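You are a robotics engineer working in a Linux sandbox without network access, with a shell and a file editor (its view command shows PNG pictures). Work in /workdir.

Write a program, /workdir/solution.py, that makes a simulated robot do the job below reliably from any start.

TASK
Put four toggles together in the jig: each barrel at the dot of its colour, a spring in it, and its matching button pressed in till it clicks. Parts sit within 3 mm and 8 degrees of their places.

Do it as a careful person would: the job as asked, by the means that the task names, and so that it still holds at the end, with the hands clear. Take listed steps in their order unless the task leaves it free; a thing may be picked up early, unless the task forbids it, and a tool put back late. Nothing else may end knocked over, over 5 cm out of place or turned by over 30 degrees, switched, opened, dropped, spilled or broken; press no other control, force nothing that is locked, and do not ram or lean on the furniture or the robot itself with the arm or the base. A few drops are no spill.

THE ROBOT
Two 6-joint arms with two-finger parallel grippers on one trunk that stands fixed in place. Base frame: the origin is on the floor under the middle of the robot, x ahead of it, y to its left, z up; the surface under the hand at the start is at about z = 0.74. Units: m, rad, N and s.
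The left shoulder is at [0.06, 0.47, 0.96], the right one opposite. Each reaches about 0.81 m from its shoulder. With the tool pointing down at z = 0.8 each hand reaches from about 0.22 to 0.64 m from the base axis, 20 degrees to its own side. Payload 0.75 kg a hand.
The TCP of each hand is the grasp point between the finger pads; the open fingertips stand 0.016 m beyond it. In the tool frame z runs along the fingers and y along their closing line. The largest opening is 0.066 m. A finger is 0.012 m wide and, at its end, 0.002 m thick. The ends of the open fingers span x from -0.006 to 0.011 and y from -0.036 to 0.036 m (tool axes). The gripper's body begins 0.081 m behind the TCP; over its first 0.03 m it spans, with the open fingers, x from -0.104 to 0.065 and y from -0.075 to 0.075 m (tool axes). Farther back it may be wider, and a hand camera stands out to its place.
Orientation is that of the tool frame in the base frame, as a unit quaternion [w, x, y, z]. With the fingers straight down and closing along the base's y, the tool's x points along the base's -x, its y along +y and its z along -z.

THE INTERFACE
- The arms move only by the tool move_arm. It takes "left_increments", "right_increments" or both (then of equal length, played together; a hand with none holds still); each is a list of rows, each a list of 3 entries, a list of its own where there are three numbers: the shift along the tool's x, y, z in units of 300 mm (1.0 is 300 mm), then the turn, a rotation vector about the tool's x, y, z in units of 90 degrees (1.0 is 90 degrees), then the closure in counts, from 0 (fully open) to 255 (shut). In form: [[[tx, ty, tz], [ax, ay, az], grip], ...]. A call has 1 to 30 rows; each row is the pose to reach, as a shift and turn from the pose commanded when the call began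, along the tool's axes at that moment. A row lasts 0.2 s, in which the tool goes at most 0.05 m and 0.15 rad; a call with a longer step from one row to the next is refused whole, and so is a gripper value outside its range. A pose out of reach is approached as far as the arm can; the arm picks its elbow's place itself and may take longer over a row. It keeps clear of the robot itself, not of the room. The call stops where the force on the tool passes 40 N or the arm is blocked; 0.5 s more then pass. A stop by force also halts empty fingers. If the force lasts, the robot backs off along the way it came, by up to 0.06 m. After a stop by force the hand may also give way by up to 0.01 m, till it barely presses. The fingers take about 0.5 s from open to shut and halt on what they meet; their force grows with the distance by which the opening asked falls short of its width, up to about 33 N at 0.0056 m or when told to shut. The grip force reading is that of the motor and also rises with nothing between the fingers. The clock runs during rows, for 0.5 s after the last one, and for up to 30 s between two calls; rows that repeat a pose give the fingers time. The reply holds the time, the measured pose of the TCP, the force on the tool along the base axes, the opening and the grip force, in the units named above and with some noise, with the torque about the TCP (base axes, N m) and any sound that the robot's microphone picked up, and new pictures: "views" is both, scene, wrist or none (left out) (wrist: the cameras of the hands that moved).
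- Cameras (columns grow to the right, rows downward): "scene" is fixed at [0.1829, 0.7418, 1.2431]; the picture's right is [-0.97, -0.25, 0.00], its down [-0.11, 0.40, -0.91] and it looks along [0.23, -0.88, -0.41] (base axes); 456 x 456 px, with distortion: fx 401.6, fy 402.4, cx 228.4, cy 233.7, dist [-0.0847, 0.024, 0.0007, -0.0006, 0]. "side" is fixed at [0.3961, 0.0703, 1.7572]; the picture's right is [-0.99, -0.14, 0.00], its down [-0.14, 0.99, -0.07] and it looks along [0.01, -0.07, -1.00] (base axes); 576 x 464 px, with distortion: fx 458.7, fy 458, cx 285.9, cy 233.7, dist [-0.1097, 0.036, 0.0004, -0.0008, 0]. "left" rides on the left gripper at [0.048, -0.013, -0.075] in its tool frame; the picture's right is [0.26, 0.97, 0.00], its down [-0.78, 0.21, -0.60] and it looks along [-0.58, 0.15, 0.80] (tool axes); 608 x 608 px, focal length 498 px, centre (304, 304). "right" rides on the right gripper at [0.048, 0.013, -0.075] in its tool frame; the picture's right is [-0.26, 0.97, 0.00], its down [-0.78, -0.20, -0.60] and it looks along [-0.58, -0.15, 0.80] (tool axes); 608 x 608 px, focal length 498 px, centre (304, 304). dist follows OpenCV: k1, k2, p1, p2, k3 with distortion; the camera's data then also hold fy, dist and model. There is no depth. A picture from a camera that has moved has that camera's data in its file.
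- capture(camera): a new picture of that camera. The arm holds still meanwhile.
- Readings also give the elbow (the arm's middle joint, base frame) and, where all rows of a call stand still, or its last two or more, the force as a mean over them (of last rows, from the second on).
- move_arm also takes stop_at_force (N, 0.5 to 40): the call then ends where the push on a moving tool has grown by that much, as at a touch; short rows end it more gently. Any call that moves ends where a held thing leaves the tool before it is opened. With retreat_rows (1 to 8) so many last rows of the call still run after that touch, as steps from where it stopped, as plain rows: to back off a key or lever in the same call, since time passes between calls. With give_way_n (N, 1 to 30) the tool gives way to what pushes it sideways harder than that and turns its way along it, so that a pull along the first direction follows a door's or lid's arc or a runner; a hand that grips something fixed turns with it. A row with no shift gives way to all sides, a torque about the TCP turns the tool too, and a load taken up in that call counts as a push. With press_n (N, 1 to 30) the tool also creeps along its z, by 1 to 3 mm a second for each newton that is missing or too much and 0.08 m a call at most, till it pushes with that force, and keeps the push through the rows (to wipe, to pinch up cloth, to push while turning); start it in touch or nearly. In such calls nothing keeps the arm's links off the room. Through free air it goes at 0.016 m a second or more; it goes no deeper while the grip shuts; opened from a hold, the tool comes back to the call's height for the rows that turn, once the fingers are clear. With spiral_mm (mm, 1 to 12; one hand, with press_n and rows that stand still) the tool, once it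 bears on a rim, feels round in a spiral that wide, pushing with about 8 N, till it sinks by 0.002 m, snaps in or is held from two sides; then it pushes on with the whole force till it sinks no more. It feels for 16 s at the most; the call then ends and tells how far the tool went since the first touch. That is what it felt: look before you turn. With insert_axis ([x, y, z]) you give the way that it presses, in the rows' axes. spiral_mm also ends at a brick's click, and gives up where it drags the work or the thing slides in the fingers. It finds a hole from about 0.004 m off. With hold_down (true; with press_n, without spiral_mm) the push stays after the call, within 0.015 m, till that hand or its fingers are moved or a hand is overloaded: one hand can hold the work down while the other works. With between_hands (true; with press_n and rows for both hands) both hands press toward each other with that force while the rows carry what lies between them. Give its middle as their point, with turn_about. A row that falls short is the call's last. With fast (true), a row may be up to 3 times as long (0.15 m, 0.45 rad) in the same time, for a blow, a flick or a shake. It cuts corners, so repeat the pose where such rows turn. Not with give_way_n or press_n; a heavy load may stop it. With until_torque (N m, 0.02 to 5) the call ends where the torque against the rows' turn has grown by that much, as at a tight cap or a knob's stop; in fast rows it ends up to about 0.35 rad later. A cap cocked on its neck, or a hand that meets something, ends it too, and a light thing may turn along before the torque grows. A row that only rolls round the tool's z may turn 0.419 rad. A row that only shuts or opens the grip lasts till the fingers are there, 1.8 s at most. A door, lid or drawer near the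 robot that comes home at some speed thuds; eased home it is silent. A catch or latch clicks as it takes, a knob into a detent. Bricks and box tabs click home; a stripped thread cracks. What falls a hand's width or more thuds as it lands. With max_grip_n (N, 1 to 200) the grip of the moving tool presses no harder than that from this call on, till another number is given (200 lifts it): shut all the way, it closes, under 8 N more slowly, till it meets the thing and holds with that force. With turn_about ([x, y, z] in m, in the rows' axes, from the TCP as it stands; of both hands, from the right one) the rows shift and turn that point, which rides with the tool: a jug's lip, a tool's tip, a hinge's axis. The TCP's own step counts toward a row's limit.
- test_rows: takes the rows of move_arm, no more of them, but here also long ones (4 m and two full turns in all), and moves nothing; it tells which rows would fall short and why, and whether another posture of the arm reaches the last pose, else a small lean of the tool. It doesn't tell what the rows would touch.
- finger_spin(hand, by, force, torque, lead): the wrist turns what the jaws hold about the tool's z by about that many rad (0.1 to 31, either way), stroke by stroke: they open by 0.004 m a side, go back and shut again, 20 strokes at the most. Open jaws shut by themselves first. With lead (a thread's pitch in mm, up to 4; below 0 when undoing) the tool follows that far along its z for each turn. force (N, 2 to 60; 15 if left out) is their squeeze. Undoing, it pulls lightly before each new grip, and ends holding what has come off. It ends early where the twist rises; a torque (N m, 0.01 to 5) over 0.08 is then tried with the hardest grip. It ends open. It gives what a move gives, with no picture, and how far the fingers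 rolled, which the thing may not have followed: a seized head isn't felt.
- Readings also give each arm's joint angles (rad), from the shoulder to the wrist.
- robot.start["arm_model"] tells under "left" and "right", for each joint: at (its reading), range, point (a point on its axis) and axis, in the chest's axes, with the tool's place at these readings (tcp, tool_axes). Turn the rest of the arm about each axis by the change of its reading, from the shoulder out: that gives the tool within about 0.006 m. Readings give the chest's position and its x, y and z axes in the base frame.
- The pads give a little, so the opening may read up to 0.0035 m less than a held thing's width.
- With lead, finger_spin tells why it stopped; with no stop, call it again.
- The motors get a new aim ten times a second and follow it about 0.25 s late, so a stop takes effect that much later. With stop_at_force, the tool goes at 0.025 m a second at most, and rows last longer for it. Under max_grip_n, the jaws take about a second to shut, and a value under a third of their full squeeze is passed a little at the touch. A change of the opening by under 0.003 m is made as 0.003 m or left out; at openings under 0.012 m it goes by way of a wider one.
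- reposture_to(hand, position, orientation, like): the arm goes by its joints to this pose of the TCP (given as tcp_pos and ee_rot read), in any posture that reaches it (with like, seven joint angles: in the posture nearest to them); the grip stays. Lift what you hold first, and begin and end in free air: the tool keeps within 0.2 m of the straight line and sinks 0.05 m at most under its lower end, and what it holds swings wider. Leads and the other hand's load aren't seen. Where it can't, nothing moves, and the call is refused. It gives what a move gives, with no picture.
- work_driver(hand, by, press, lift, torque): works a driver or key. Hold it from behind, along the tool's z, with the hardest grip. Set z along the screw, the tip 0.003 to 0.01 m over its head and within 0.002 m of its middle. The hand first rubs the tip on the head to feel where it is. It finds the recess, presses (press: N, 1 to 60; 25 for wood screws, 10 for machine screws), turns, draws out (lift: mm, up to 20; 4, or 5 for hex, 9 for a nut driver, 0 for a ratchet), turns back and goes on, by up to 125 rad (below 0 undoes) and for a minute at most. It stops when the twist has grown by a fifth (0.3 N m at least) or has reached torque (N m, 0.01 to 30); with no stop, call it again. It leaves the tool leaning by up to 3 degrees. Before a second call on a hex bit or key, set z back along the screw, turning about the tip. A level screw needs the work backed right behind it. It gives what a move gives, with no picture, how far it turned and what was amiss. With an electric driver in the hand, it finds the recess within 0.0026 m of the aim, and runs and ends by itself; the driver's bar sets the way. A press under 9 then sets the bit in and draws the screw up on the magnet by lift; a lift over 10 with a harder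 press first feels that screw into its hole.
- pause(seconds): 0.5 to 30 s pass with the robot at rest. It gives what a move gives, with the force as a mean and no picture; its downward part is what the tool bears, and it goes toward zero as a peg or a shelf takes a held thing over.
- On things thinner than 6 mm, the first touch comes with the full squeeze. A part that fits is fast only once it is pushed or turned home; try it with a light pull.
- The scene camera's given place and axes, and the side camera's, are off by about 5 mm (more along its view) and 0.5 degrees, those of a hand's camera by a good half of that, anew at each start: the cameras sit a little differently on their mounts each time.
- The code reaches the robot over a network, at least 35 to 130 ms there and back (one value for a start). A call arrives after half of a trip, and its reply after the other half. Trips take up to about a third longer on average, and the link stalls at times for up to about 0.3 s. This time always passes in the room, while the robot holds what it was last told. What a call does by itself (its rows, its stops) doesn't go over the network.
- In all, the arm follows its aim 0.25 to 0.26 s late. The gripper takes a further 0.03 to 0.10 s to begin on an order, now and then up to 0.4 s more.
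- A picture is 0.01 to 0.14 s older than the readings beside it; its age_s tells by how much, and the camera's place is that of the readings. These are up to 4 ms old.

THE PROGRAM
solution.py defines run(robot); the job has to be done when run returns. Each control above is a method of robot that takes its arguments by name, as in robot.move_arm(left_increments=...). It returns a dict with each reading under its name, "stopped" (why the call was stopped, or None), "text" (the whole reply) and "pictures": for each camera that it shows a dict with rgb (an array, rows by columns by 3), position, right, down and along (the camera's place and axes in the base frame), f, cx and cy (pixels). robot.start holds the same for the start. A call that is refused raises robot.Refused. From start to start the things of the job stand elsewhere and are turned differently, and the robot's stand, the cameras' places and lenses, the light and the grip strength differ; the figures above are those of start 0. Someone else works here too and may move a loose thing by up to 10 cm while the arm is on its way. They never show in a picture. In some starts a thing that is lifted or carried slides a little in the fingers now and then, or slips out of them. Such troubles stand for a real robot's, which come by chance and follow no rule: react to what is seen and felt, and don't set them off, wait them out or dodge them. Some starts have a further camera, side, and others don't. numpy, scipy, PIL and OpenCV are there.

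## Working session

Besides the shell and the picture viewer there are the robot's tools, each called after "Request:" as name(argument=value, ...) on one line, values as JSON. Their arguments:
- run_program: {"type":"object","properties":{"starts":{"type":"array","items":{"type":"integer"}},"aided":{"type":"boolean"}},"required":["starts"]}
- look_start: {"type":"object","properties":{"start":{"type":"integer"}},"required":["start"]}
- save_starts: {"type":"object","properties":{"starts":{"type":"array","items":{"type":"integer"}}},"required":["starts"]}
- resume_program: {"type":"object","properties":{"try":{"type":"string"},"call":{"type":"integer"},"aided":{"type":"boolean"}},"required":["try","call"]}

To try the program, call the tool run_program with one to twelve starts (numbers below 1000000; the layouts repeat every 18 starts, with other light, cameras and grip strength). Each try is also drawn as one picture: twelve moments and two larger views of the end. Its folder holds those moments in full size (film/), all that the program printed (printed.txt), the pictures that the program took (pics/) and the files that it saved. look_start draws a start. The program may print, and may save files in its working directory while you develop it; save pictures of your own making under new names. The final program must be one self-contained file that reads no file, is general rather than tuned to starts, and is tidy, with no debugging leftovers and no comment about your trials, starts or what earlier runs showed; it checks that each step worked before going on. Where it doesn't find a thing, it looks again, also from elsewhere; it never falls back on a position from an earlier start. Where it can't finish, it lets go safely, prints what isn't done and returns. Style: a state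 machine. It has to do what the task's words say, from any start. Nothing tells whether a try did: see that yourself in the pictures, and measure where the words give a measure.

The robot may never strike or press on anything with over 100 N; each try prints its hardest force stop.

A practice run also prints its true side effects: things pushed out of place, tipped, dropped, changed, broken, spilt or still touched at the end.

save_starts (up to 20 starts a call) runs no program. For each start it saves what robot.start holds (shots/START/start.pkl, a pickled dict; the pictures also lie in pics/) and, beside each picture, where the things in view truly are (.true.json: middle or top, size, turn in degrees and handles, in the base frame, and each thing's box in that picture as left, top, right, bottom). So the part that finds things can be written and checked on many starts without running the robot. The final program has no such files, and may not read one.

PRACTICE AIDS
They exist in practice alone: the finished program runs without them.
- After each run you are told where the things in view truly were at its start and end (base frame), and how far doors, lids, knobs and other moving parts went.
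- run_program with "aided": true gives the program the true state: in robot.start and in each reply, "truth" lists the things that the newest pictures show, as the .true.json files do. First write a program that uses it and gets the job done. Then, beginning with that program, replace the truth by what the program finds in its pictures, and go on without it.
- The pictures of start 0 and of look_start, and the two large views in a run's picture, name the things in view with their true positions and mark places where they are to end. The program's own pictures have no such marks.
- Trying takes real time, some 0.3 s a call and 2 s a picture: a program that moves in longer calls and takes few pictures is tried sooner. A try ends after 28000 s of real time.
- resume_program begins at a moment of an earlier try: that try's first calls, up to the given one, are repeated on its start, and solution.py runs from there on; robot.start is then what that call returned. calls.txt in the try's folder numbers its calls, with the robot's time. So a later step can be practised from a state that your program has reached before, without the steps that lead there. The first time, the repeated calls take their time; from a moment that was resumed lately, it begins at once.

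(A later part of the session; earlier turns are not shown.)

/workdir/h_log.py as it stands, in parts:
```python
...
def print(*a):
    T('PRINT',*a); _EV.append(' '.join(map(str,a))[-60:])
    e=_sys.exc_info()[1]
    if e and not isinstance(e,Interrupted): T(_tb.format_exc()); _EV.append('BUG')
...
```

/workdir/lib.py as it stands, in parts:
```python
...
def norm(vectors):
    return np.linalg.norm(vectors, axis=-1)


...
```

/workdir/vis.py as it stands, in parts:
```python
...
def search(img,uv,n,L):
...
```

Request:
run_program(starts=[2016,2022,2023,2024,2025,2026], aided=true)

```text
start 2016: the program ran to its end; ended at 890 s after 461 calls; force stops 0; side effects: none; picture: runs/029_start2016/film.png
truly, at the start (base frame, m): red toggle barrel middle [0.504, 0.196, 0.757], turned -98.0 degrees; toggle spring middle [0.394, 0.058, 0.753], turned -102.0 degrees; yellow toggle barrel middle [0.399, 0.172, 0.757], turned -70.0 degrees; toggle spring middle [0.387, 0.023, 0.753], turned -102.0 degrees; green toggle barrel middle [0.318, 0.016, 0.757], turned -69.0 degrees; toggle spring middle [0.379, -0.012, 0.753], turned -102.0 degrees; blue toggle barrel middle [0.308, -0.032, 0.757], turned 36.0 degrees; toggle spring middle [0.371, -0.047, 0.753], turned -102.0 degrees; red toggle button middle [0.394, -0.189, 0.759], turned -116.0 degrees; yellow toggle button middle [0.458, -0.167, 0.759], turned -116.0 degrees; green toggle button middle [0.415, -0.146, 0.759], turned -116.0 degrees; blue toggle button middle [0.437, -0.21, 0.759], turned -116.0 degrees; spring holder middle [0.383, 0.005, 0.744], turned -102.0 degrees; button holder middle [0.426, -0.178, 0.745], turned -116.0 degrees; strap buckle middle [0.36, -0.282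, 0.746], turned -82.0 degrees; oval cord lock middle [0.5, -0.282, 0.746], turned -160.0 degrees
truly, at the end (base frame, m): red toggle barrel middle [0.538, 0.067, 0.765], turned -88.0 degrees; yellow toggle barrel middle [0.538, 0.015, 0.765], turned -93.0 degrees; toggle spring middle [0.539, -0.036, 0.759], turned -77.0 degrees; green toggle barrel middle [0.539, -0.035, 0.765], turned -90.0 degrees; blue toggle barrel middle [0.538, -0.088, 0.765], turned -90.0 degrees; red toggle button middle [0.538, 0.067, 0.782], turned 92.0 degrees; yellow toggle button middle [0.538, 0.015, 0.782], turned 85.0 degrees; green toggle button middle [0.539, -0.035, 0.782], turned -90.0 degrees; blue toggle button middle [0.538, -0.088, 0.782], turned -90.0 degrees; sample case middle [0.43, -0.51, 0.75], turned -90.0 degrees; white cord reel middle [0.468, 0.37, 0.761], turned -90.0 degrees; half-round ring middle [0.43, -0.338, 0.745], turned -105.0 degrees; strap buckle middle [0.36, -0.282, 0.746], turned -82.0 degrees; orange cord reel middle [0.529, 0.37, 0.761], turned -90.0 degrees; folded green shorts middle [0.547, 0.613, 0.763], turned -89.0 degrees; reel holder middle [0.56, 0.45, 0.762], turned 0.0 degrees
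real 524 cpu 59 MB 316 bu0:set_down | bu1:set_down | All four toggles are put together.

start 2022: the program ran to its end; ended at 840 s after 429 calls; force stops 0; side effects: none; picture: runs/029_start2022/film.png
truly, at the start (base frame, m): red toggle barrel middle [0.452, 0.139, 0.757], turned 115.0 degrees; toggle spring middle [0.325, -0.007, 0.753], turned -91.0 degrees; yellow toggle barrel middle [0.288, 0.114, 0.757], turned 8.0 degrees; toggle spring middle [0.324, -0.043, 0.753], turned -91.0 degrees; green toggle barrel middle [0.451, 0.082, 0.757], turned -89.0 degrees; toggle spring middle [0.323, -0.079, 0.753], turned -91.0 degrees; blue toggle barrel middle [0.381, 0.048, 0.757], turned -44.0 degrees; toggle spring middle [0.323, -0.115, 0.753], turned -91.0 degrees; red toggle button middle [0.392, -0.241, 0.759], turned -115.0 degrees; yellow toggle button middle [0.456, -0.218, 0.759], turned -115.0 degrees; green toggle button middle [0.412, -0.198, 0.759], turned -115.0 degrees; blue toggle button middle [0.436, -0.261, 0.759], turned -115.0 degrees; oval cord lock middle [0.45, -0.332, 0.746], turned -160.0 degrees; button holder middle [0.424, -0.23, 0.745], turned -115.0 degrees; half-round ring middle [0.38, -0.388, 0.745], turned -105.0 degrees; strap slider middle [0.52, -0.388, 0.745], turned -10.0 degrees
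truly, at the end (base frame, m): red toggle barrel middle [0.488, 0.017, 0.765], turned 92.0 degrees; toggle spring middle [0.488, -0.137, 0.759], turned -88.0 degrees; yellow toggle barrel middle [0.487, -0.035, 0.765], turned -90.0 degrees; toggle spring middle [0.487, 0.018, 0.759], turned -157.0 degrees; green toggle barrel middle [0.489, -0.086, 0.765], turned 90.0 degrees; toggle spring middle [0.487, -0.035, 0.759], turned -105.0 degrees; blue toggle barrel middle [0.488, -0.137, 0.765], turned -90.0 degrees; toggle spring middle [0.489, -0.085, 0.759], turned -75.0 degrees; red toggle button middle [0.488, 0.017, 0.782], turned -87.0 degrees; yellow toggle button middle [0.487, -0.035, 0.782], turned -91.0 degrees; green toggle button middle [0.489, -0.086, 0.782], turned -91.0 degrees; blue toggle button middle [0.488, -0.137, 0.782], turned -90.0 degrees; sample case middle [0.38, -0.56, 0.75], turned -90.0 degrees; half-round ring middle [0.38, -0.388, 0.745], turned -105.0 degrees; folded green shorts middle [0.497, 0.563, 0.763], turned -89.0 degrees; strap buckle middle [0.31, -0.332, 0.746], turned -82.0 degrees
real 477 cpu 52 MB 311 ba2:set_down | All four toggles are put together.

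start 2023: the program ran to its end; ended at 806 s after 435 calls; force stops 0; side effects: none; picture: runs/029_start2023/film.png
truly, at the start (base frame, m): red toggle barrel middle [0.384, -0.049, 0.757], turned 94.0 degrees; toggle spring middle [0.4, -0.112, 0.753], turned -96.0 degrees; yellow toggle barrel middle [0.416, 0.031, 0.757], turned -56.0 degrees; toggle spring middle [0.397, -0.148, 0.753], turned -96.0 degrees; green toggle barrel middle [0.462, 0.01, 0.757], turned -100.0 degrees; toggle spring middle [0.393, -0.184, 0.753], turned -96.0 degrees; blue toggle barrel middle [0.319, -0.093, 0.757], turned 58.0 degrees; toggle spring middle [0.389, -0.219, 0.753], turned -96.0 degrees; red toggle button middle [0.369, -0.337, 0.759], turned -89.0 degrees; yellow toggle button middle [0.415, -0.288, 0.759], turned -89.0 degrees; green toggle button middle [0.368, -0.289, 0.759], turned -89.0 degrees; blue toggle button middle [0.417, -0.336, 0.759], turned -89.0 degrees; strap buckle middle [0.36, -0.432, 0.746], turned -82.0 degrees; button holder middle [0.392, -0.313, 0.745], turned -89.0 degrees; half-round ring middle [0.43, -0.488, 0.745], turned -105.0 degrees; oval cord lock middle [0.5, -0.432, 0.746], turned -160.0 degrees
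truly, at the end (base frame, m): red toggle barrel middle [0.538, -0.082, 0.765], turned 89.0 degrees; toggle spring middle [0.538, -0.238, 0.759], turned -45.0 degrees; yellow toggle barrel middle [0.539, -0.133, 0.765], turned -90.0 degrees; toggle spring middle [0.538, -0.186, 0.759], turned -88.0 degrees; green toggle barrel middle [0.538, -0.186, 0.765], turned -90.0 degrees; toggle spring middle [0.539, -0.134, 0.759], turned -104.0 degrees; blue toggle barrel middle [0.539, -0.237, 0.765], turned 90.0 degrees; toggle spring middle [0.538, -0.082, 0.759], turned -104.0 degrees; red toggle button middle [0.538, -0.082, 0.782], turned 88.0 degrees; yellow toggle button middle [0.539, -0.133, 0.782], turned -89.0 degrees; green toggle button middle [0.538, -0.186, 0.782], turned -90.0 degrees; blue toggle button middle [0.539, -0.237, 0.782], turned -90.0 degrees; strap buckle middle [0.36, -0.432, 0.746], turned -82.0 degrees; half-round ring middle [0.43, -0.488, 0.745], turned -105.0 degrees; oval cord lock middle [0.5, -0.432, 0.746], turned -160.0 degrees; sample case middle [0.43, -0.66, 0.75], turned -90.0 degrees
real 477 cpu 49 MB 305 All four toggles are put together.

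start 2024: the program ran to its end; ended at 962 s after 467 calls; force stops 0; side effects: none; picture: runs/029_start2024/film.png
truly, at the start (base frame, m): red toggle barrel middle [0.482, 0.031, 0.757], turned 3.0 degrees; toggle spring middle [0.432, -0.027, 0.753], turned -80.0 degrees; yellow toggle barrel middle [0.426, 0.067, 0.757], turned -7.0 degrees; toggle spring middle [0.438, -0.062, 0.753], turned -80.0 degrees; green toggle barrel middle [0.369, -0.076, 0.757], turned -117.0 degrees; toggle spring middle [0.444, -0.098, 0.753], turned -80.0 degrees; blue toggle barrel middle [0.332, 0.038, 0.757], turned -63.0 degrees; toggle spring middle [0.45, -0.133, 0.753], turned -80.0 degrees; red toggle button middle [0.402, -0.287, 0.759], turned -118.0 degrees; yellow toggle button middle [0.467, -0.267, 0.759], turned -118.0 degrees; green toggle button middle [0.424, -0.244, 0.759], turned -118.0 degrees; blue toggle button middle [0.444, -0.309, 0.759], turned -118.0 degrees; button holder middle [0.434, -0.277, 0.745], turned -118.0 degrees; strap buckle middle [0.36, -0.382, 0.746], turned -82.0 degrees; oval cord lock middle [0.5, -0.382, 0.746], turned -160.0 degrees; half-round ring middle [0.43, -0.438, 0.745], turned -105.0 degrees
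truly, at the end (base frame, m): red toggle barrel middle [0.538, -0.032, 0.765], turned -90.0 degrees; toggle spring middle [0.538, -0.033, 0.759], turned -42.0 degrees; yellow toggle barrel middle [0.538, -0.083, 0.765], turned -90.0 degrees; toggle spring middle [0.538, -0.083, 0.759], turned -77.0 degrees; green toggle barrel middle [0.538, -0.136, 0.765], turned -90.0 degrees; toggle spring middle [0.538, -0.137, 0.759], turned -73.0 degrees; blue toggle barrel middle [0.539, -0.187, 0.765], turned -90.0 degrees; red toggle button middle [0.538, -0.032, 0.782], turned -91.0 degrees; yellow toggle button middle [0.538, -0.083, 0.782], turned -89.0 degrees; green toggle button middle [0.538, -0.136, 0.782], turned -89.0 degrees; blue toggle button middle [0.539, -0.187, 0.782], turned -89.0 degrees; strap buckle middle [0.36, -0.382, 0.746], turned -82.0 degrees; half-round ring middle [0.43, -0.438, 0.745], turned -105.0 degrees; sample case middle [0.43, -0.61, 0.75], turned -90.0 degrees; folded green shorts middle [0.546, 0.513, 0.763], turned -89.0 degrees; folded green shorts middle [0.533, 0.503, 0.747], turned -91.0 degrees
real 592 cpu 124 MB 345 All four toggles are put together.

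start 2025: the program ran to its end; ended at 866 s after 452 calls; force stops 0; side effects: none; picture: runs/029_start2025/film.png
truly, at the start (base frame, m): red toggle barrel middle [0.472, 0.015, 0.757], turned -126.0 degrees; toggle spring middle [0.376, -0.109, 0.753], turned -96.0 degrees; yellow toggle barrel middle [0.358, 0.049, 0.757], turned 44.0 degrees; toggle spring middle [0.373, -0.145, 0.753], turned -96.0 degrees; green toggle barrel middle [0.467, -0.082, 0.757], turned -80.0 degrees; toggle spring middle [0.369, -0.181, 0.753], turned -96.0 degrees; blue toggle barrel middle [0.401, -0.014, 0.757], turned 139.0 degrees; toggle spring middle [0.365, -0.216, 0.753], turned -96.0 degrees; red toggle button middle [0.369, -0.342, 0.759], turned -108.0 degrees; yellow toggle button middle [0.43, -0.312, 0.759], turned -108.0 degrees; green toggle button middle [0.384, -0.297, 0.759], turned -108.0 degrees; blue toggle button middle [0.415, -0.357, 0.759], turned -108.0 degrees; button holder middle [0.4, -0.327, 0.745], turned -108.0 degrees; strap buckle middle [0.36, -0.432, 0.746], turned -82.0 degrees; oval cord lock middle [0.5, -0.432, 0.746], turned -160.0 degrees; half-round ring middle [0.43, -0.488, 0.745], turned -105.0 degrees
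truly, at the end (base frame, m): red toggle barrel middle [0.538, -0.082, 0.765], turned -90.0 degrees; toggle spring middle [0.538, -0.238, 0.759], turned -55.0 degrees; yellow toggle barrel middle [0.538, -0.135, 0.765], turned -90.0 degrees; toggle spring middle [0.538, -0.186, 0.759], turned -76.0 degrees; green toggle barrel middle [0.539, -0.186, 0.765], turned -90.0 degrees; toggle spring middle [0.537, -0.134, 0.759], turned -110.0 degrees; blue toggle barrel middle [0.538, -0.238, 0.765], turned 90.0 degrees; toggle spring middle [0.538, -0.082, 0.759], turned -105.0 degrees; red toggle button middle [0.538, -0.082, 0.782], turned 90.0 degrees; yellow toggle button middle [0.538, -0.135, 0.782], turned -89.0 degrees; green toggle button middle [0.539, -0.186, 0.782], turned -89.0 degrees; blue toggle button middle [0.538, -0.238, 0.782], turned -90.0 degrees; strap buckle middle [0.36, -0.432, 0.746], turned -82.0 degrees; half-round ring middle [0.43, -0.488, 0.745], turned -105.0 degrees; oval cord lock middle [0.5, -0.432, 0.746], turned -160.0 degrees; sample case middle [0.43, -0.66, 0.75], turned -90.0 degrees
real 534 cpu 91 MB 336 All four toggles are put together.

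start 2026: the program ran to its end; ended at 917 s after 473 calls; force stops 0; side effects: none; picture: runs/029_start2026/film.png
truly, at the start (base frame, m): red toggle barrel middle [0.528, 0.116, 0.757], turned -17.0 degrees; toggle spring middle [0.421, 0.014, 0.753], turned -80.0 degrees; yellow toggle barrel middle [0.436, 0.124, 0.757], turned 132.0 degrees; toggle spring middle [0.427, -0.022, 0.753], turned -80.0 degrees; green toggle barrel middle [0.363, 0.046, 0.757], turned -112.0 degrees; toggle spring middle [0.433, -0.057, 0.753], turned -80.0 degrees; blue toggle barrel middle [0.351, 0.113, 0.757], turned -131.0 degrees; toggle spring middle [0.439, -0.093, 0.753], turned -80.0 degrees; red toggle button middle [0.377, -0.244, 0.759], turned -80.0 degrees; yellow toggle button middle [0.416, -0.188, 0.759], turned -80.0 degrees; green toggle button middle [0.369, -0.196, 0.759], turned -80.0 degrees; blue toggle button middle [0.424, -0.236, 0.759], turned -80.0 degrees; button holder middle [0.396, -0.216, 0.745], turned -80.0 degrees; spring holder middle [0.43, -0.039, 0.744], turned -80.0 degrees; white cord reel middle [0.468, 0.32, 0.761], turned -90.0 degrees; strap buckle middle [0.36, -0.332, 0.746], turned -82.0 degrees
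truly, at the end (base frame, m): red toggle barrel middle [0.538, 0.018, 0.765], turned 89.0 degrees; yellow toggle barrel middle [0.538, -0.035, 0.765], turned 90.0 degrees; toggle spring middle [0.538, -0.035, 0.759], turned -43.0 degrees; green toggle barrel middle [0.537, -0.086, 0.765], turned -90.0 degrees; blue toggle barrel middle [0.538, -0.138, 0.765], turned -90.0 degrees; red toggle button middle [0.538, 0.018, 0.782], turned 88.0 degrees; yellow toggle button middle [0.538, -0.035, 0.782], turned 92.0 degrees; green toggle button middle [0.537, -0.086, 0.782], turned -89.0 degrees; blue toggle button middle [0.538, -0.138, 0.782], turned -91.0 degrees; sample case middle [0.43, -0.56, 0.75], turned -90.0 degrees; half-round ring middle [0.43, -0.388, 0.745], turned -105.0 degrees; strap buckle middle [0.36, -0.332, 0.746], turned -82.0 degrees; folded green shorts middle [0.547, 0.563, 0.763], turned -89.0 degrees; white cord reel middle [0.468, 0.32, 0.761], turned -90.0 degrees; folded green shorts middle [0.533, 0.553, 0.747], turned -91.0 degrees; oval cord lock middle [0.5, -0.332, 0.746], turned -160.0 degrees
real 528 cpu 54 MB 319 bu0:set_down | All four toggles are put together.
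```

```bash
cd /workdir; for s in 2024 2025; do grep -E "take_stock|find_all|fit_arm|find_card" runs/029_start$s/trace.txt | cut -c1-330; grep -E "measure |steel_share" runs/029_start$s/trace.txt | awk '{printf "%s ", ($1=="measure")? substr($2,1,2) $(NF-7) $(NF-6) $(NF-5):$2}' | cut -c1-10 >/dev/null; grep -oE " s[01]\.[0-9]+ " runs/029_start$s/trace.txt | tr -d '\n'; echo; grep steel_share runs/029_start$s/trace.txt | tr -d '\n'; echo; done; awk '/yellow barrel slot 1/{f=1} /green barrel slot 2/{f=0} f' runs/029_start2016/trace.txt | cut -c1-130 | tail -14
```

```text
    fit_arm left n6 0.35 off [-4.9  0.4 -0.6 -1.9  2.6 -4. ] base [-15.  -73.2   0. ]
    fit_arm right n7 0.26 off [ 2.2  0.2 -0.2  0.2 -0.8  1.8] base [ -3.8 -13.2   1.9]
    fit_arm left n6 0.35 off [ 0.1  0.4 -0.6 -1.9  2.6 -4. ] base [-0.5 -0.5 -0.1]
    fit_arm right n7 0.26 off [ 0.6  0.2 -0.2  0.2 -0.8  1.8] base [ 0.  -0.   1.9]
    find_card 0.135 jig [ 536.6 -105.1  758. ] y1 t0
    take_stock rba [479  36] 0.95; yba [422  71] 0.94; ybu [ 467 -262] 0.91; bba [329  41] 0.89; bbu [ 445 -304] 0.89; rbu [ 403 -281] 0.89; gba [367 -72] 0.85; gbu [ 424 -238] 0.85; ssp [429 -22] 0.72; ssp [ 449 -129] 0.67; ssp [435 -57] 0.65; ssp [441 -92] 0.63
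find_all call 45 real 75
    take_stock yba [422  70] 0.95; rba [479  36] 0.95; rbu [ 402 -283] 0.92; ybu [ 467 -262] 0.91; bba [329  41] 0.90; bbu [ 445 -304] 0.89; gbu [ 423 -239] 0.88; gba [367 -73] 0.88; ssp [429 -22] 0.71; ssp [ 448 -129] 0.70; ssp [435 -57] 0.67; ssp [442 -93] 0.66
    take_stock rba [479  35] 0.96; yba [422  70] 0.95; rbu [ 402 -283] 0.93; ybu [ 467 -262] 0.91; bba [329  41] 0.90; gba [367 -73] 0.89; bbu [ 445 -304] 0.89; gbu [ 423 -239] 0.89; ssp [429 -22] 0.74; ssp [435 -58] 0.71; ssp [ 448 -129] 0.70; ssp [442 -93] 0.70
    take_stock rba [479  35] 0.96; yba [422  70] 0.95; rbu [ 402 -283] 0.92; ybu [ 467 -262] 0.91; bba [328  41] 0.90; gbu [ 424 -240] 0.89; bbu [ 445 -304] 0.89; gba [367 -73] 0.89; ssp [429 -22] 0.76; ssp [437 -58] 0.73; ssp [442 -93] 0.70; ssp [ 448 -129] 0.70
 s0.86  s0.70  s0.79  s0.72  s0.53  s0.68  s0.90  s0.64  s0.00  s0.00  s0.56  s0.59  s0.00  s0.89  s0.65  s0.88  s0.71  s0.85  s0.72  s0.93  s0.62  s0.00  s0.72  s0.62  s0.68  s0.67  s0.89  s0.65  s0.90  s0.67  s0.85  s0.75  s0.43  s0.81  s0.94  s0.59  s0.00  s0.81  s0.71  s0.61  s0.65  s0.92  s0.68  s0.55  s0.84  s0.38  s0.79  s0.37  s0.68  s0.41  s0.79  s0.74  s0.73  s0.52  s0.75  s0.48  s0.86  s0.00  s0.43  s0.00  s0.00  s0.63  s0.55  s0.54  s0.44  s0.90  s0.45  s0.90  s0.81  s0.68  s0.42  s0.77  s0.78  s0.72  s0.57  s0.64  s0.50  s0.82  s0.82  s0.68  s0.47  s0.61  s0.57  s0.53  s0.48  s0.90  s0.88  s0.67  s0.83  s0.75  s0.51  s0.83  s0.84  s0.70  s0.88  s0.63  s0.68  s0.40  s0.46  s0.00  s0.50  s0.88  s0.89  s0.67  s0.41  s0.84  s0.40  s0.83  s0.46  s0.88  s0.49  s0.82  s0.00  s0.49  s0.00  s0.48  s0.49  s0.53  s0.00  s0.54  s0.49  s0.88  s0.48  s0.87  s0.46  s0.84  s0.89  s0.71  s0.49  s0.89  s0.45  s0.75  s0.83  s0.67  s0.00  s0.58  s0.61  s0.60  s0.46  s0.50  s0.86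  s0.89  s0.62  s0.41  s0.69  s0.46  s0.87  s0.87  s0.70  s0.49  s0.88  s0.85  s0.66  s0.80  s0.55  s0.64  s0.60  s0.00  s0.49  s0.87  s0.91  s0.62  s0.93  s0.69  s0.57  s0.66  s0.62  s0.57  s0.95  s0.68  s0.88  s0.66  s0.45  s0.82  s0.89  s0.64  s0.45  s0.87  s0.93  s0.67  s0.00  s0.00  s0.67  s0.64  s0.70  s0.60  s0.00  s0.92  s0.69  s0.50  s0.89  s0.91  s0.60  s0.44  s0.79  s0.89  s0.64  s0.46  s0.84  s0.79  s0.66  s0.47  s0.86  s0.37  s0.49  s0.76  s0.72  s0.69  s0.55  s0.00  s0.92  s0.69  s0.53  s0.90  s0.86  s0.70  s0.79  s0.72  s0.53  s0.68  s0.90  s0.64  s0.00  s0.00  s0.56  s0.59  s0.00  s0.89  s0.65  s0.88  s0.71  s0.85  s0.72  s0.93  s0.62  s0.00  s0.72  s0.62  s0.68  s0.67  s0.89  s0.65  s0.90  s0.67  s0.85  s0.75  s0.43  s0.81  s0.94  s0.59  s0.00  s0.81  s0.71  s0.61  s0.65  s0.92  s0.68  s0.55  s0.84  s0.38  s0.79  s0.37  s0.68  s0.41  s0.79  s0.74  s0.73  s0.52  s0.75  s0.48  s0.86  s0.00  s0.43  s0.00  s0.00  s0.63  s0.55  s0.54  s0.44  s0.90  s0.45  s0.90  s0.81  s0.68  s0.42  s0.77  s0.78  s0.72  s0.57  s0.64  s0.50  s0.82  s0.82  s0.68  s0.47  s0.61  s0.57  s0.53  s0.48  s0.90  s0.88  s0.67  s0.83  s0.75  s0.51  s0.83  s0.84  s0.70  s0.88  s0.63  s0.68  s0.40  s0.46  s0.00  s0.50  s0.88  s0.89  s0.67  s0.41  s0.84  s0.40  s0.83  s0.46  s0.88  s0.49  s0.82  s0.00  s0.49  s0.00  s0.48  s0.49  s0.53  s0.00  s0.54  s0.49  s0.88  s0.48  s0.87  s0.46  s0.84  s0.89  s0.71  s0.49  s0.89  s0.45  s0.75  s0.83  s0.67  s0.00  s0.58  s0.61  s0.60  s0.46  s0.50  s0.86  s0.89  s0.62  s0.41  s0.69  s0.46  s0.87  s0.87  s0.70  s0.49  s0.88  s0.85  s0.66  s0.80  s0.55  s0.64  s0.60  s0.00  s0.49  s0.87  s0.91  s0.62  s0.93  s0.69  s0.57  s0.66  s0.62  s0.57  s0.95  s0.68  s0.88  s0.66  s0.45  s0.82  s0.89  s0.64  s0.45  s0.87  s0.93  s0.67  s0.00  s0.00  s0.67  s0.64  s0.70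  s0.60  s0.00  s0.92  s0.69  s0.50  s0.89  s0.91  s0.60  s0.44  s0.79  s0.89  s0.64  s0.46  s0.84  s0.79  s0.66  s0.47  s0.86  s0.37  s0.49  s0.76  s0.72  s0.69  s0.55  s0.00  s0.92  s0.69  s0.53  s0.90  s0.00  s0.71  s0.41  s0.54  s0.96  s0.63  s0.79  s0.78  s0.90  s0.66  s0.50  s0.87  s0.87  s0.76  s0.44  s0.80  s0.45  s0.83  s0.95  s0.62  s0.36  s0.50  s0.76  s0.78  s0.74  s0.73  s0.00  s0.95  s0.57  s0.52  s0.86  s0.44  s0.82  s0.90  s0.66  s0.46  s0.86  s0.32  s0.52  s0.96  s0.64  s0.36  s0.51  s0.85  s0.75  s0.79  s0.60  s0.00  s0.54  s0.88  s0.41  s0.81  s0.41  s0.83  s0.54  s0.72  s0.41  s0.76  s0.82  s0.64  s0.00  s0.00  s0.00  s0.49  s0.42  s0.44  s0.90  s0.46  s0.87  s0.44  s0.81  s0.49  s0.74  s0.49  s0.85  s0.85  s0.64  s0.44  s0.00  s0.48  s0.48  s0.52  s0.89  s0.88  s0.64  s0.90  s0.63  s0.60  s0.44  s0.48  s0.40  s0.90  s0.65  s0.86  s0.70  s0.79  s0.72  s0.53  s0.68  s0.90  s0.64  s0.00  s0.00  s0.56  s0.59  s0.00  s0.89  s0.65  s0.88  s0.71  s0.85  s0.72  s0.93  s0.62  s0.00  s0.72  s0.62  s0.68  s0.67  s0.89  s0.65  s0.90  s0.67  s0.85  s0.75  s0.43  s0.81  s0.94  s0.59  s0.00  s0.81  s0.71  s0.61  s0.65  s0.92  s0.68  s0.55  s0.84  s0.38  s0.79  s0.37  s0.68  s0.41  s0.79  s0.74  s0.73  s0.52  s0.75  s0.48  s0.86  s0.00  s0.43  s0.00  s0.00  s0.63  s0.55  s0.54  s0.44  s0.90  s0.45  s0.90  s0.81  s0.68  s0.42  s0.77  s0.78  s0.72  s0.57  s0.64  s0.50  s0.82  s0.82  s0.68  s0.47  s0.61  s0.57  s0.53  s0.48  s0.90  s0.88  s0.67  s0.83  s0.75  s0.51  s0.83  s0.84  s0.70  s0.88  s0.63  s0.68  s0.40  s0.46  s0.00  s0.50  s0.88  s0.89  s0.67  s0.41  s0.84  s0.40  s0.83  s0.46  s0.88  s0.49  s0.82  s0.00  s0.49  s0.00  s0.48  s0.49  s0.53  s0.00  s0.54  s0.49  s0.88  s0.48  s0.87  s0.46  s0.84  s0.89  s0.71  s0.49  s0.89  s0.45  s0.75  s0.83  s0.67  s0.00  s0.58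  s0.61  s0.60  s0.46  s0.50  s0.86  s0.89  s0.62  s0.41  s0.69  s0.46  s0.87  s0.87  s0.70  s0.49  s0.88  s0.85  s0.66  s0.80  s0.55  s0.64  s0.60  s0.00  s0.49  s0.87  s0.91  s0.62  s0.93  s0.69  s0.57  s0.66  s0.62  s0.57  s0.95  s0.68  s0.88  s0.66  s0.45  s0.82  s0.89  s0.64  s0.45  s0.87  s0.93  s0.67  s0.00  s0.00  s0.67  s0.64  s0.70  s0.60  s0.00  s0.92  s0.69  s0.50  s0.89  s0.91  s0.60  s0.44  s0.79  s0.89  s0.64  s0.46  s0.84  s0.79  s0.66  s0.47  s0.86  s0.37  s0.49  s0.76  s0.72  s0.69  s0.55  s0.00  s0.92  s0.69  s0.53  s0.90  s0.00  s0.71  s0.41  s0.54  s0.96  s0.63  s0.79  s0.78  s0.90  s0.66  s0.50  s0.87  s0.87  s0.76  s0.44  s0.80  s0.45  s0.83  s0.95  s0.62  s0.36  s0.50  s0.76  s0.78  s0.74  s0.73  s0.00  s0.95  s0.57  s0.52  s0.86  s0.44  s0.82  s0.90  s0.66  s0.46  s0.86  s0.32  s0.52  s0.96  s0.64  s0.36  s0.51  s0.85  s0.75  s0.79  s0.60  s0.00  s0.54  s0.88  s0.41  s0.81  s0.41  s0.83  s0.54  s0.72  s0.41  s0.76  s0.82  s0.64  s0.00  s0.00  s0.00  s0.49  s0.42  s0.44  s0.90  s0.46  s0.87  s0.44  s0.81  s0.49  s0.74  s0.49  s0.85  s0.85  s0.64  s0.44  s0.00  s0.48  s0.48  s0.52  s0.89  s0.88  s0.64  s0.90  s0.63  s0.60  s0.44  s0.48  s0.40  s0.90  s0.65  s0.37  s0.82  s0.00  s0.71  s0.76  s0.70  s0.59  s0.79  s0.44  s0.87  s0.00  s0.00  s0.55  s0.50  s0.62  s0.43  s0.82  s0.83  s0.73  s0.42  s0.88  s0.80  s0.72  s0.49  s0.87  s0.00  s0.49  s0.00  s0.49  s0.83  s0.88  s0.67  s0.83  s0.73  s0.82  s0.68  s0.62  s0.00  s0.88  s0.63  s0.85  s0.73  s0.84  s0.69  s0.00  s0.62  s0.70  s0.71  s0.91  s0.67  s0.44  s0.79  s0.88  s0.68  s0.46  s0.80  s0.96  s0.67  s0.47  s0.82  s0.00  s0.00  s0.78  s0.00  s0.92  s0.60  s0.51  s0.85  s0.44  s0.79  s0.88  s0.65  s0.46  s0.86  s0.46  s0.85  s0.88  s0.82  s0.74  s0.00  s0.00  s0.00  s0.00  s0.94  s0.92  s0.83  s0.96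  s0.94  s0.95  s0.87  s0.93  s0.88  s0.88  s0.94  s0.91  s0.90  s0.90  s1.00  s1.06  s0.89  s0.84  s0.85  s1.03  s1.06  s0.91  s0.87  s0.89  s1.01  s1.03  s0.89  s0.89  s0.90  s0.99  s1.00  s1.00  s0.88  s0.90  s0.86  s0.83  s0.82  s0.87  s0.90  s0.85  s0.85  s0.90  s0.90  s0.88  s0.86  s0.87  s0.87  s0.86  s0.85  s0.88  s0.86  s0.89  s0.88  s0.87  s0.87 
    steel_share 0.415 n11    steel_share 0.564 n35    steel_share 0.651 n33    steel_share 0.654 n57
    fit_arm left n7 0.34 off [ 0.4  0.3  0.   3.5  0.7 -0.4] base [26.5 23.1  3.4]
    fit_arm right n7 0.14 off [-0.9  0.4  0.2 -0.7 -0.1 -0.7] base [-2.7 15.   3.4]
    fit_arm left n7 0.33 off [-1.3  0.3  0.   3.5  0.7 -0.4] base [0.1 0.4 3.4]
    fit_arm right n7 0.13 off [ 0.2  0.4  0.2 -0.7 -0.1 -0.7] base [-0.  -0.2  3.4]
    find_card 0.165 jig [ 535.9 -160.7  758. ] y-0 t0
    take_stock yba [355  46] 0.95; rba [469  14] 0.95; gbu [ 382 -297] 0.91; ybu [ 428 -312] 0.89; rbu [ 367 -342] 0.88; bba [398 -14] 0.88; gba [464 -83] 0.86; bbu [ 412 -358] 0.83; ssp [ 366 -181] 0.78; ssp [ 362 -217] 0.78; ssp [ 369 -147] 0.72; ssp [ 373 -111] 0.62
find_all call 46 real 72
    take_stock rba [470  14] 0.97; yba [355  47] 0.96; rbu [ 366 -343] 0.92; gbu [ 382 -297] 0.92; bba [398 -14] 0.91; gba [464 -83] 0.90; ybu [ 428 -312] 0.90; bbu [ 412 -358] 0.88; ssp [ 362 -217] 0.79; ssp [ 366 -181] 0.78; ssp [ 369 -147] 0.75; ssp [ 373 -110] 0.69
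    take_stock rba [470  14] 0.97; yba [355  47] 0.96; rbu [ 366 -343] 0.92; gbu [ 382 -297] 0.92; bba [398 -14] 0.91; ybu [ 427 -312] 0.90; gba [464 -83] 0.90; bbu [ 412 -358] 0.89; ssp [ 362 -217] 0.80; ssp [ 366 -181] 0.78; ssp [ 369 -147] 0.76; ssp [ 373 -110] 0.71
 s0.85  s0.70  s0.80  s0.68  s0.50  s0.50  s0.90  s0.66  s0.00  s0.94  s0.68  s0.87  s0.69  s0.86  s0.70  s0.93  s0.63  s0.00  s0.58  s0.51  s0.42  s0.93  s0.65  s0.88  s0.67  s0.86  s0.71  s0.41  s0.79  s0.92  s0.61  s0.44  s0.81  s0.00  s0.72  s0.81  s0.74  s0.68  s0.92  s0.67  s0.51  s0.86  s0.41  s0.81  s0.44  s0.63  s0.41  s0.75  s0.77  s0.68  s0.55  s0.73  s0.47  s0.84  s0.00  s0.00  s0.59  s0.63  s0.47  s0.52  s0.46  s0.88  s0.43  s0.82  s0.80  s0.71  s0.44  s0.78  s0.78  s0.73  s0.54  s0.80  s0.50  s0.85  s0.86  s0.66  s0.58  s0.68  s0.59  s0.52  s0.00  s0.51  s0.85  s0.83  s0.68  s0.65  s0.94  s0.84  s0.72  s0.86  s0.70  s0.90  s0.88  s0.74  s0.45  s0.00  s0.47  s0.84  s0.87  s0.64  s0.43  s0.83  s0.40  s0.83  s0.79  s0.68  s0.46  s0.90  s0.50  s0.81  s0.00  s0.00  s0.48  s0.86  s0.43  s0.88  s0.56  s0.65  s0.45  s0.83  s0.85  s0.65  s0.49  s0.83  s0.48  s0.76  s0.88  s0.72  s0.00  s0.00  s0.00  s0.42  s0.61  s0.63  s0.61  s0.00  s0.51  s0.87  s0.52  s0.83  s0.87  s0.66  s0.44  s0.90  s0.87  s0.67  s0.47  s0.88  s0.94  s0.71  s0.00  s0.89  s0.86  s0.80  s0.52  s0.43  s0.49  s0.84  s0.88  s0.69  s0.89  s0.66  s0.94  s0.62  s0.00  s0.59  s0.70  s0.55  s0.91  s0.64  s0.90  s0.73  s0.42  s0.78  s0.92  s0.64  s0.97  s0.63  s0.40  s0.45  s0.00  s0.75  s0.68  s0.66  s0.71  s0.94  s0.62  s0.52  s0.86  s0.93  s0.65  s0.45  s0.82  s0.91  s0.64  s0.47  s0.86  s0.98  s0.63  s0.51  s0.89  s0.35  s0.53  s0.00  s0.79  s0.71  s0.66  s0.57  s0.00  s0.00  s0.00  s0.90  s0.71  s0.51  s0.87  s0.85  s0.70  s0.80  s0.68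  s0.50  s0.50  s0.90  s0.66  s0.00  s0.94  s0.68  s0.87  s0.69  s0.86  s0.70  s0.93  s0.63  s0.00  s0.58  s0.51  s0.42  s0.93  s0.65  s0.88  s0.67  s0.86  s0.71  s0.41  s0.79  s0.92  s0.61  s0.44  s0.81  s0.00  s0.72  s0.81  s0.74  s0.68  s0.92  s0.67  s0.51  s0.86  s0.41  s0.81  s0.44  s0.63  s0.41  s0.75  s0.77  s0.68  s0.55  s0.73  s0.47  s0.84  s0.00  s0.00  s0.59  s0.63  s0.47  s0.52  s0.46  s0.88  s0.43  s0.82  s0.80  s0.71  s0.44  s0.78  s0.78  s0.73  s0.54  s0.80  s0.50  s0.85  s0.86  s0.66  s0.58  s0.68  s0.59  s0.52  s0.00  s0.51  s0.85  s0.83  s0.68  s0.65  s0.94  s0.84  s0.72  s0.86  s0.70  s0.90  s0.88  s0.74  s0.45  s0.00  s0.47  s0.84  s0.87  s0.64  s0.43  s0.83  s0.40  s0.83  s0.79  s0.68  s0.46  s0.90  s0.50  s0.81  s0.00  s0.00  s0.48  s0.86  s0.43  s0.88  s0.56  s0.65  s0.45  s0.83  s0.85  s0.65  s0.49  s0.83  s0.48  s0.76  s0.88  s0.72  s0.00  s0.00  s0.00  s0.42  s0.61  s0.63  s0.61  s0.00  s0.51  s0.87  s0.52  s0.83  s0.87  s0.66  s0.44  s0.90  s0.87  s0.67  s0.47  s0.88  s0.94  s0.71  s0.00  s0.89  s0.86  s0.80  s0.52  s0.43  s0.49  s0.84  s0.88  s0.69  s0.89  s0.66  s0.94  s0.62  s0.00  s0.59  s0.70  s0.55  s0.91  s0.64  s0.90  s0.73  s0.42  s0.78  s0.92  s0.64  s0.97  s0.63  s0.40  s0.45  s0.00  s0.75  s0.68  s0.66  s0.71  s0.94  s0.62  s0.52  s0.86  s0.93  s0.65  s0.45  s0.82  s0.91  s0.64  s0.47  s0.86  s0.98  s0.63  s0.51  s0.89  s0.35  s0.53  s0.00  s0.79  s0.71  s0.66  s0.57  s0.00  s0.00  s0.00  s0.90  s0.71  s0.51  s0.87  s0.90  s0.69  s0.44  s0.54  s0.95  s0.63  s0.94  s0.66  s0.00  s0.64  s0.92  s0.65  s0.41  s0.77  s0.91  s0.69  s0.96  s0.59  s0.00  s0.00  s0.48  s0.85  s0.42  s0.80  s0.89  s0.68  s0.52  s0.77  s0.33  s0.48  s0.79  s0.72  s0.56  s0.00  s0.51  s0.86  s0.37  s0.75  s0.81  s0.71  s0.54  s0.72  s0.00  s0.44  s0.88  s0.53  s0.91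  s0.41  s0.78  s0.83  s0.68  s0.49  s0.74  s0.46  s0.77  s0.92  s0.65  s0.47  s0.89  s0.86  s0.68  s0.91  s0.66  s0.89  s0.86  s0.81  s0.00  s0.95  s0.90  s0.90  s0.90  s0.90  s0.92  s0.93  s0.89  s0.95  s0.88  s0.91  s0.94  s0.92  s0.90  s1.08  s1.14  s0.90  s0.92  s0.92  s1.04  s1.11  s0.89  s0.87  s0.88  s1.01  s1.09  s0.91  s0.91  s0.92  s1.06  s1.09  s0.90  s0.88  s0.87  s0.83  s0.87  s0.89  s0.90  s0.83  s0.86  s0.85  s0.89  s0.86  s0.84  s0.89  s0.87  s0.83  s0.85  s0.89  s0.86  s0.88  s0.89  s0.87  s0.87 
    steel_share 0.676 n34    steel_share 0.678 n29    steel_share 0.570 n58    steel_share 0.696 n57
    settle [-0.8 -0.5  1. ]
    measure yellow barrel [404.4 173.1 758.2] y-69 t0 k0 s0.93 | err[-0.2  1.   1.2] dy1 tt0
ba1:carry call 86 real 114
    in_fingers d [-0.2  0.1  0.   0.2  0.1  0.3] s1 w24.8 | err[ 0.5 -0.   0.4] dy-0 tt1
ba1:insert call 87 real 116
    settle [-0.1  0.  -0.2]
    in_fingers d [ 0.  -0.  -0.   0.1 -0.1 -0.2] s1 w24.8 | err[-0.2  0.2 -0.4] dy-0 tt0
    lower F0 miss [-0.4 -0.3 -0.6] force [-5.2  6.1  2.1]
    lower F0 miss [-0.1 -0.1 -0.6] force [-4.2  5.2  1.3]
    lower F0 miss [-0.   0.1  1. ] force [-3.5  4.5  1.5]
    lower F2 miss [-0.1  0.6 -0.8] force [-1.9  3.8  3.4]
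ba1:verify call 97 real 125
    locate yellow barrel [543.4  17.2 764.9] y91 t0 k10 s0.93 | err[-0.5 -0.3 -0.1] dy0 tt0
    rim_share 1.00
```

```bash
cd /workdir && grep -l INTERRUPTED runs/02[3468]_*/trace.txt runs/029_*/trace.txt; grep -h "in_fingers" runs/02[3468]_*/trace.txt runs/029_*/trace.txt | python3 -c "
import sys,re,numpy as np
n=b=z=0
for l in sys.stdin:
    n+=1
    if 'NONE' in l: z+=1; continue
    d=np.array(re.search(r'd \[(.*?)\]',l).group(1).split(),float); b+=np.linalg.norm(d[:3])>2.5
print(n,'looks',b,'slides',z,'none')"
```

```text
935 looks 34 slides 0 none
```

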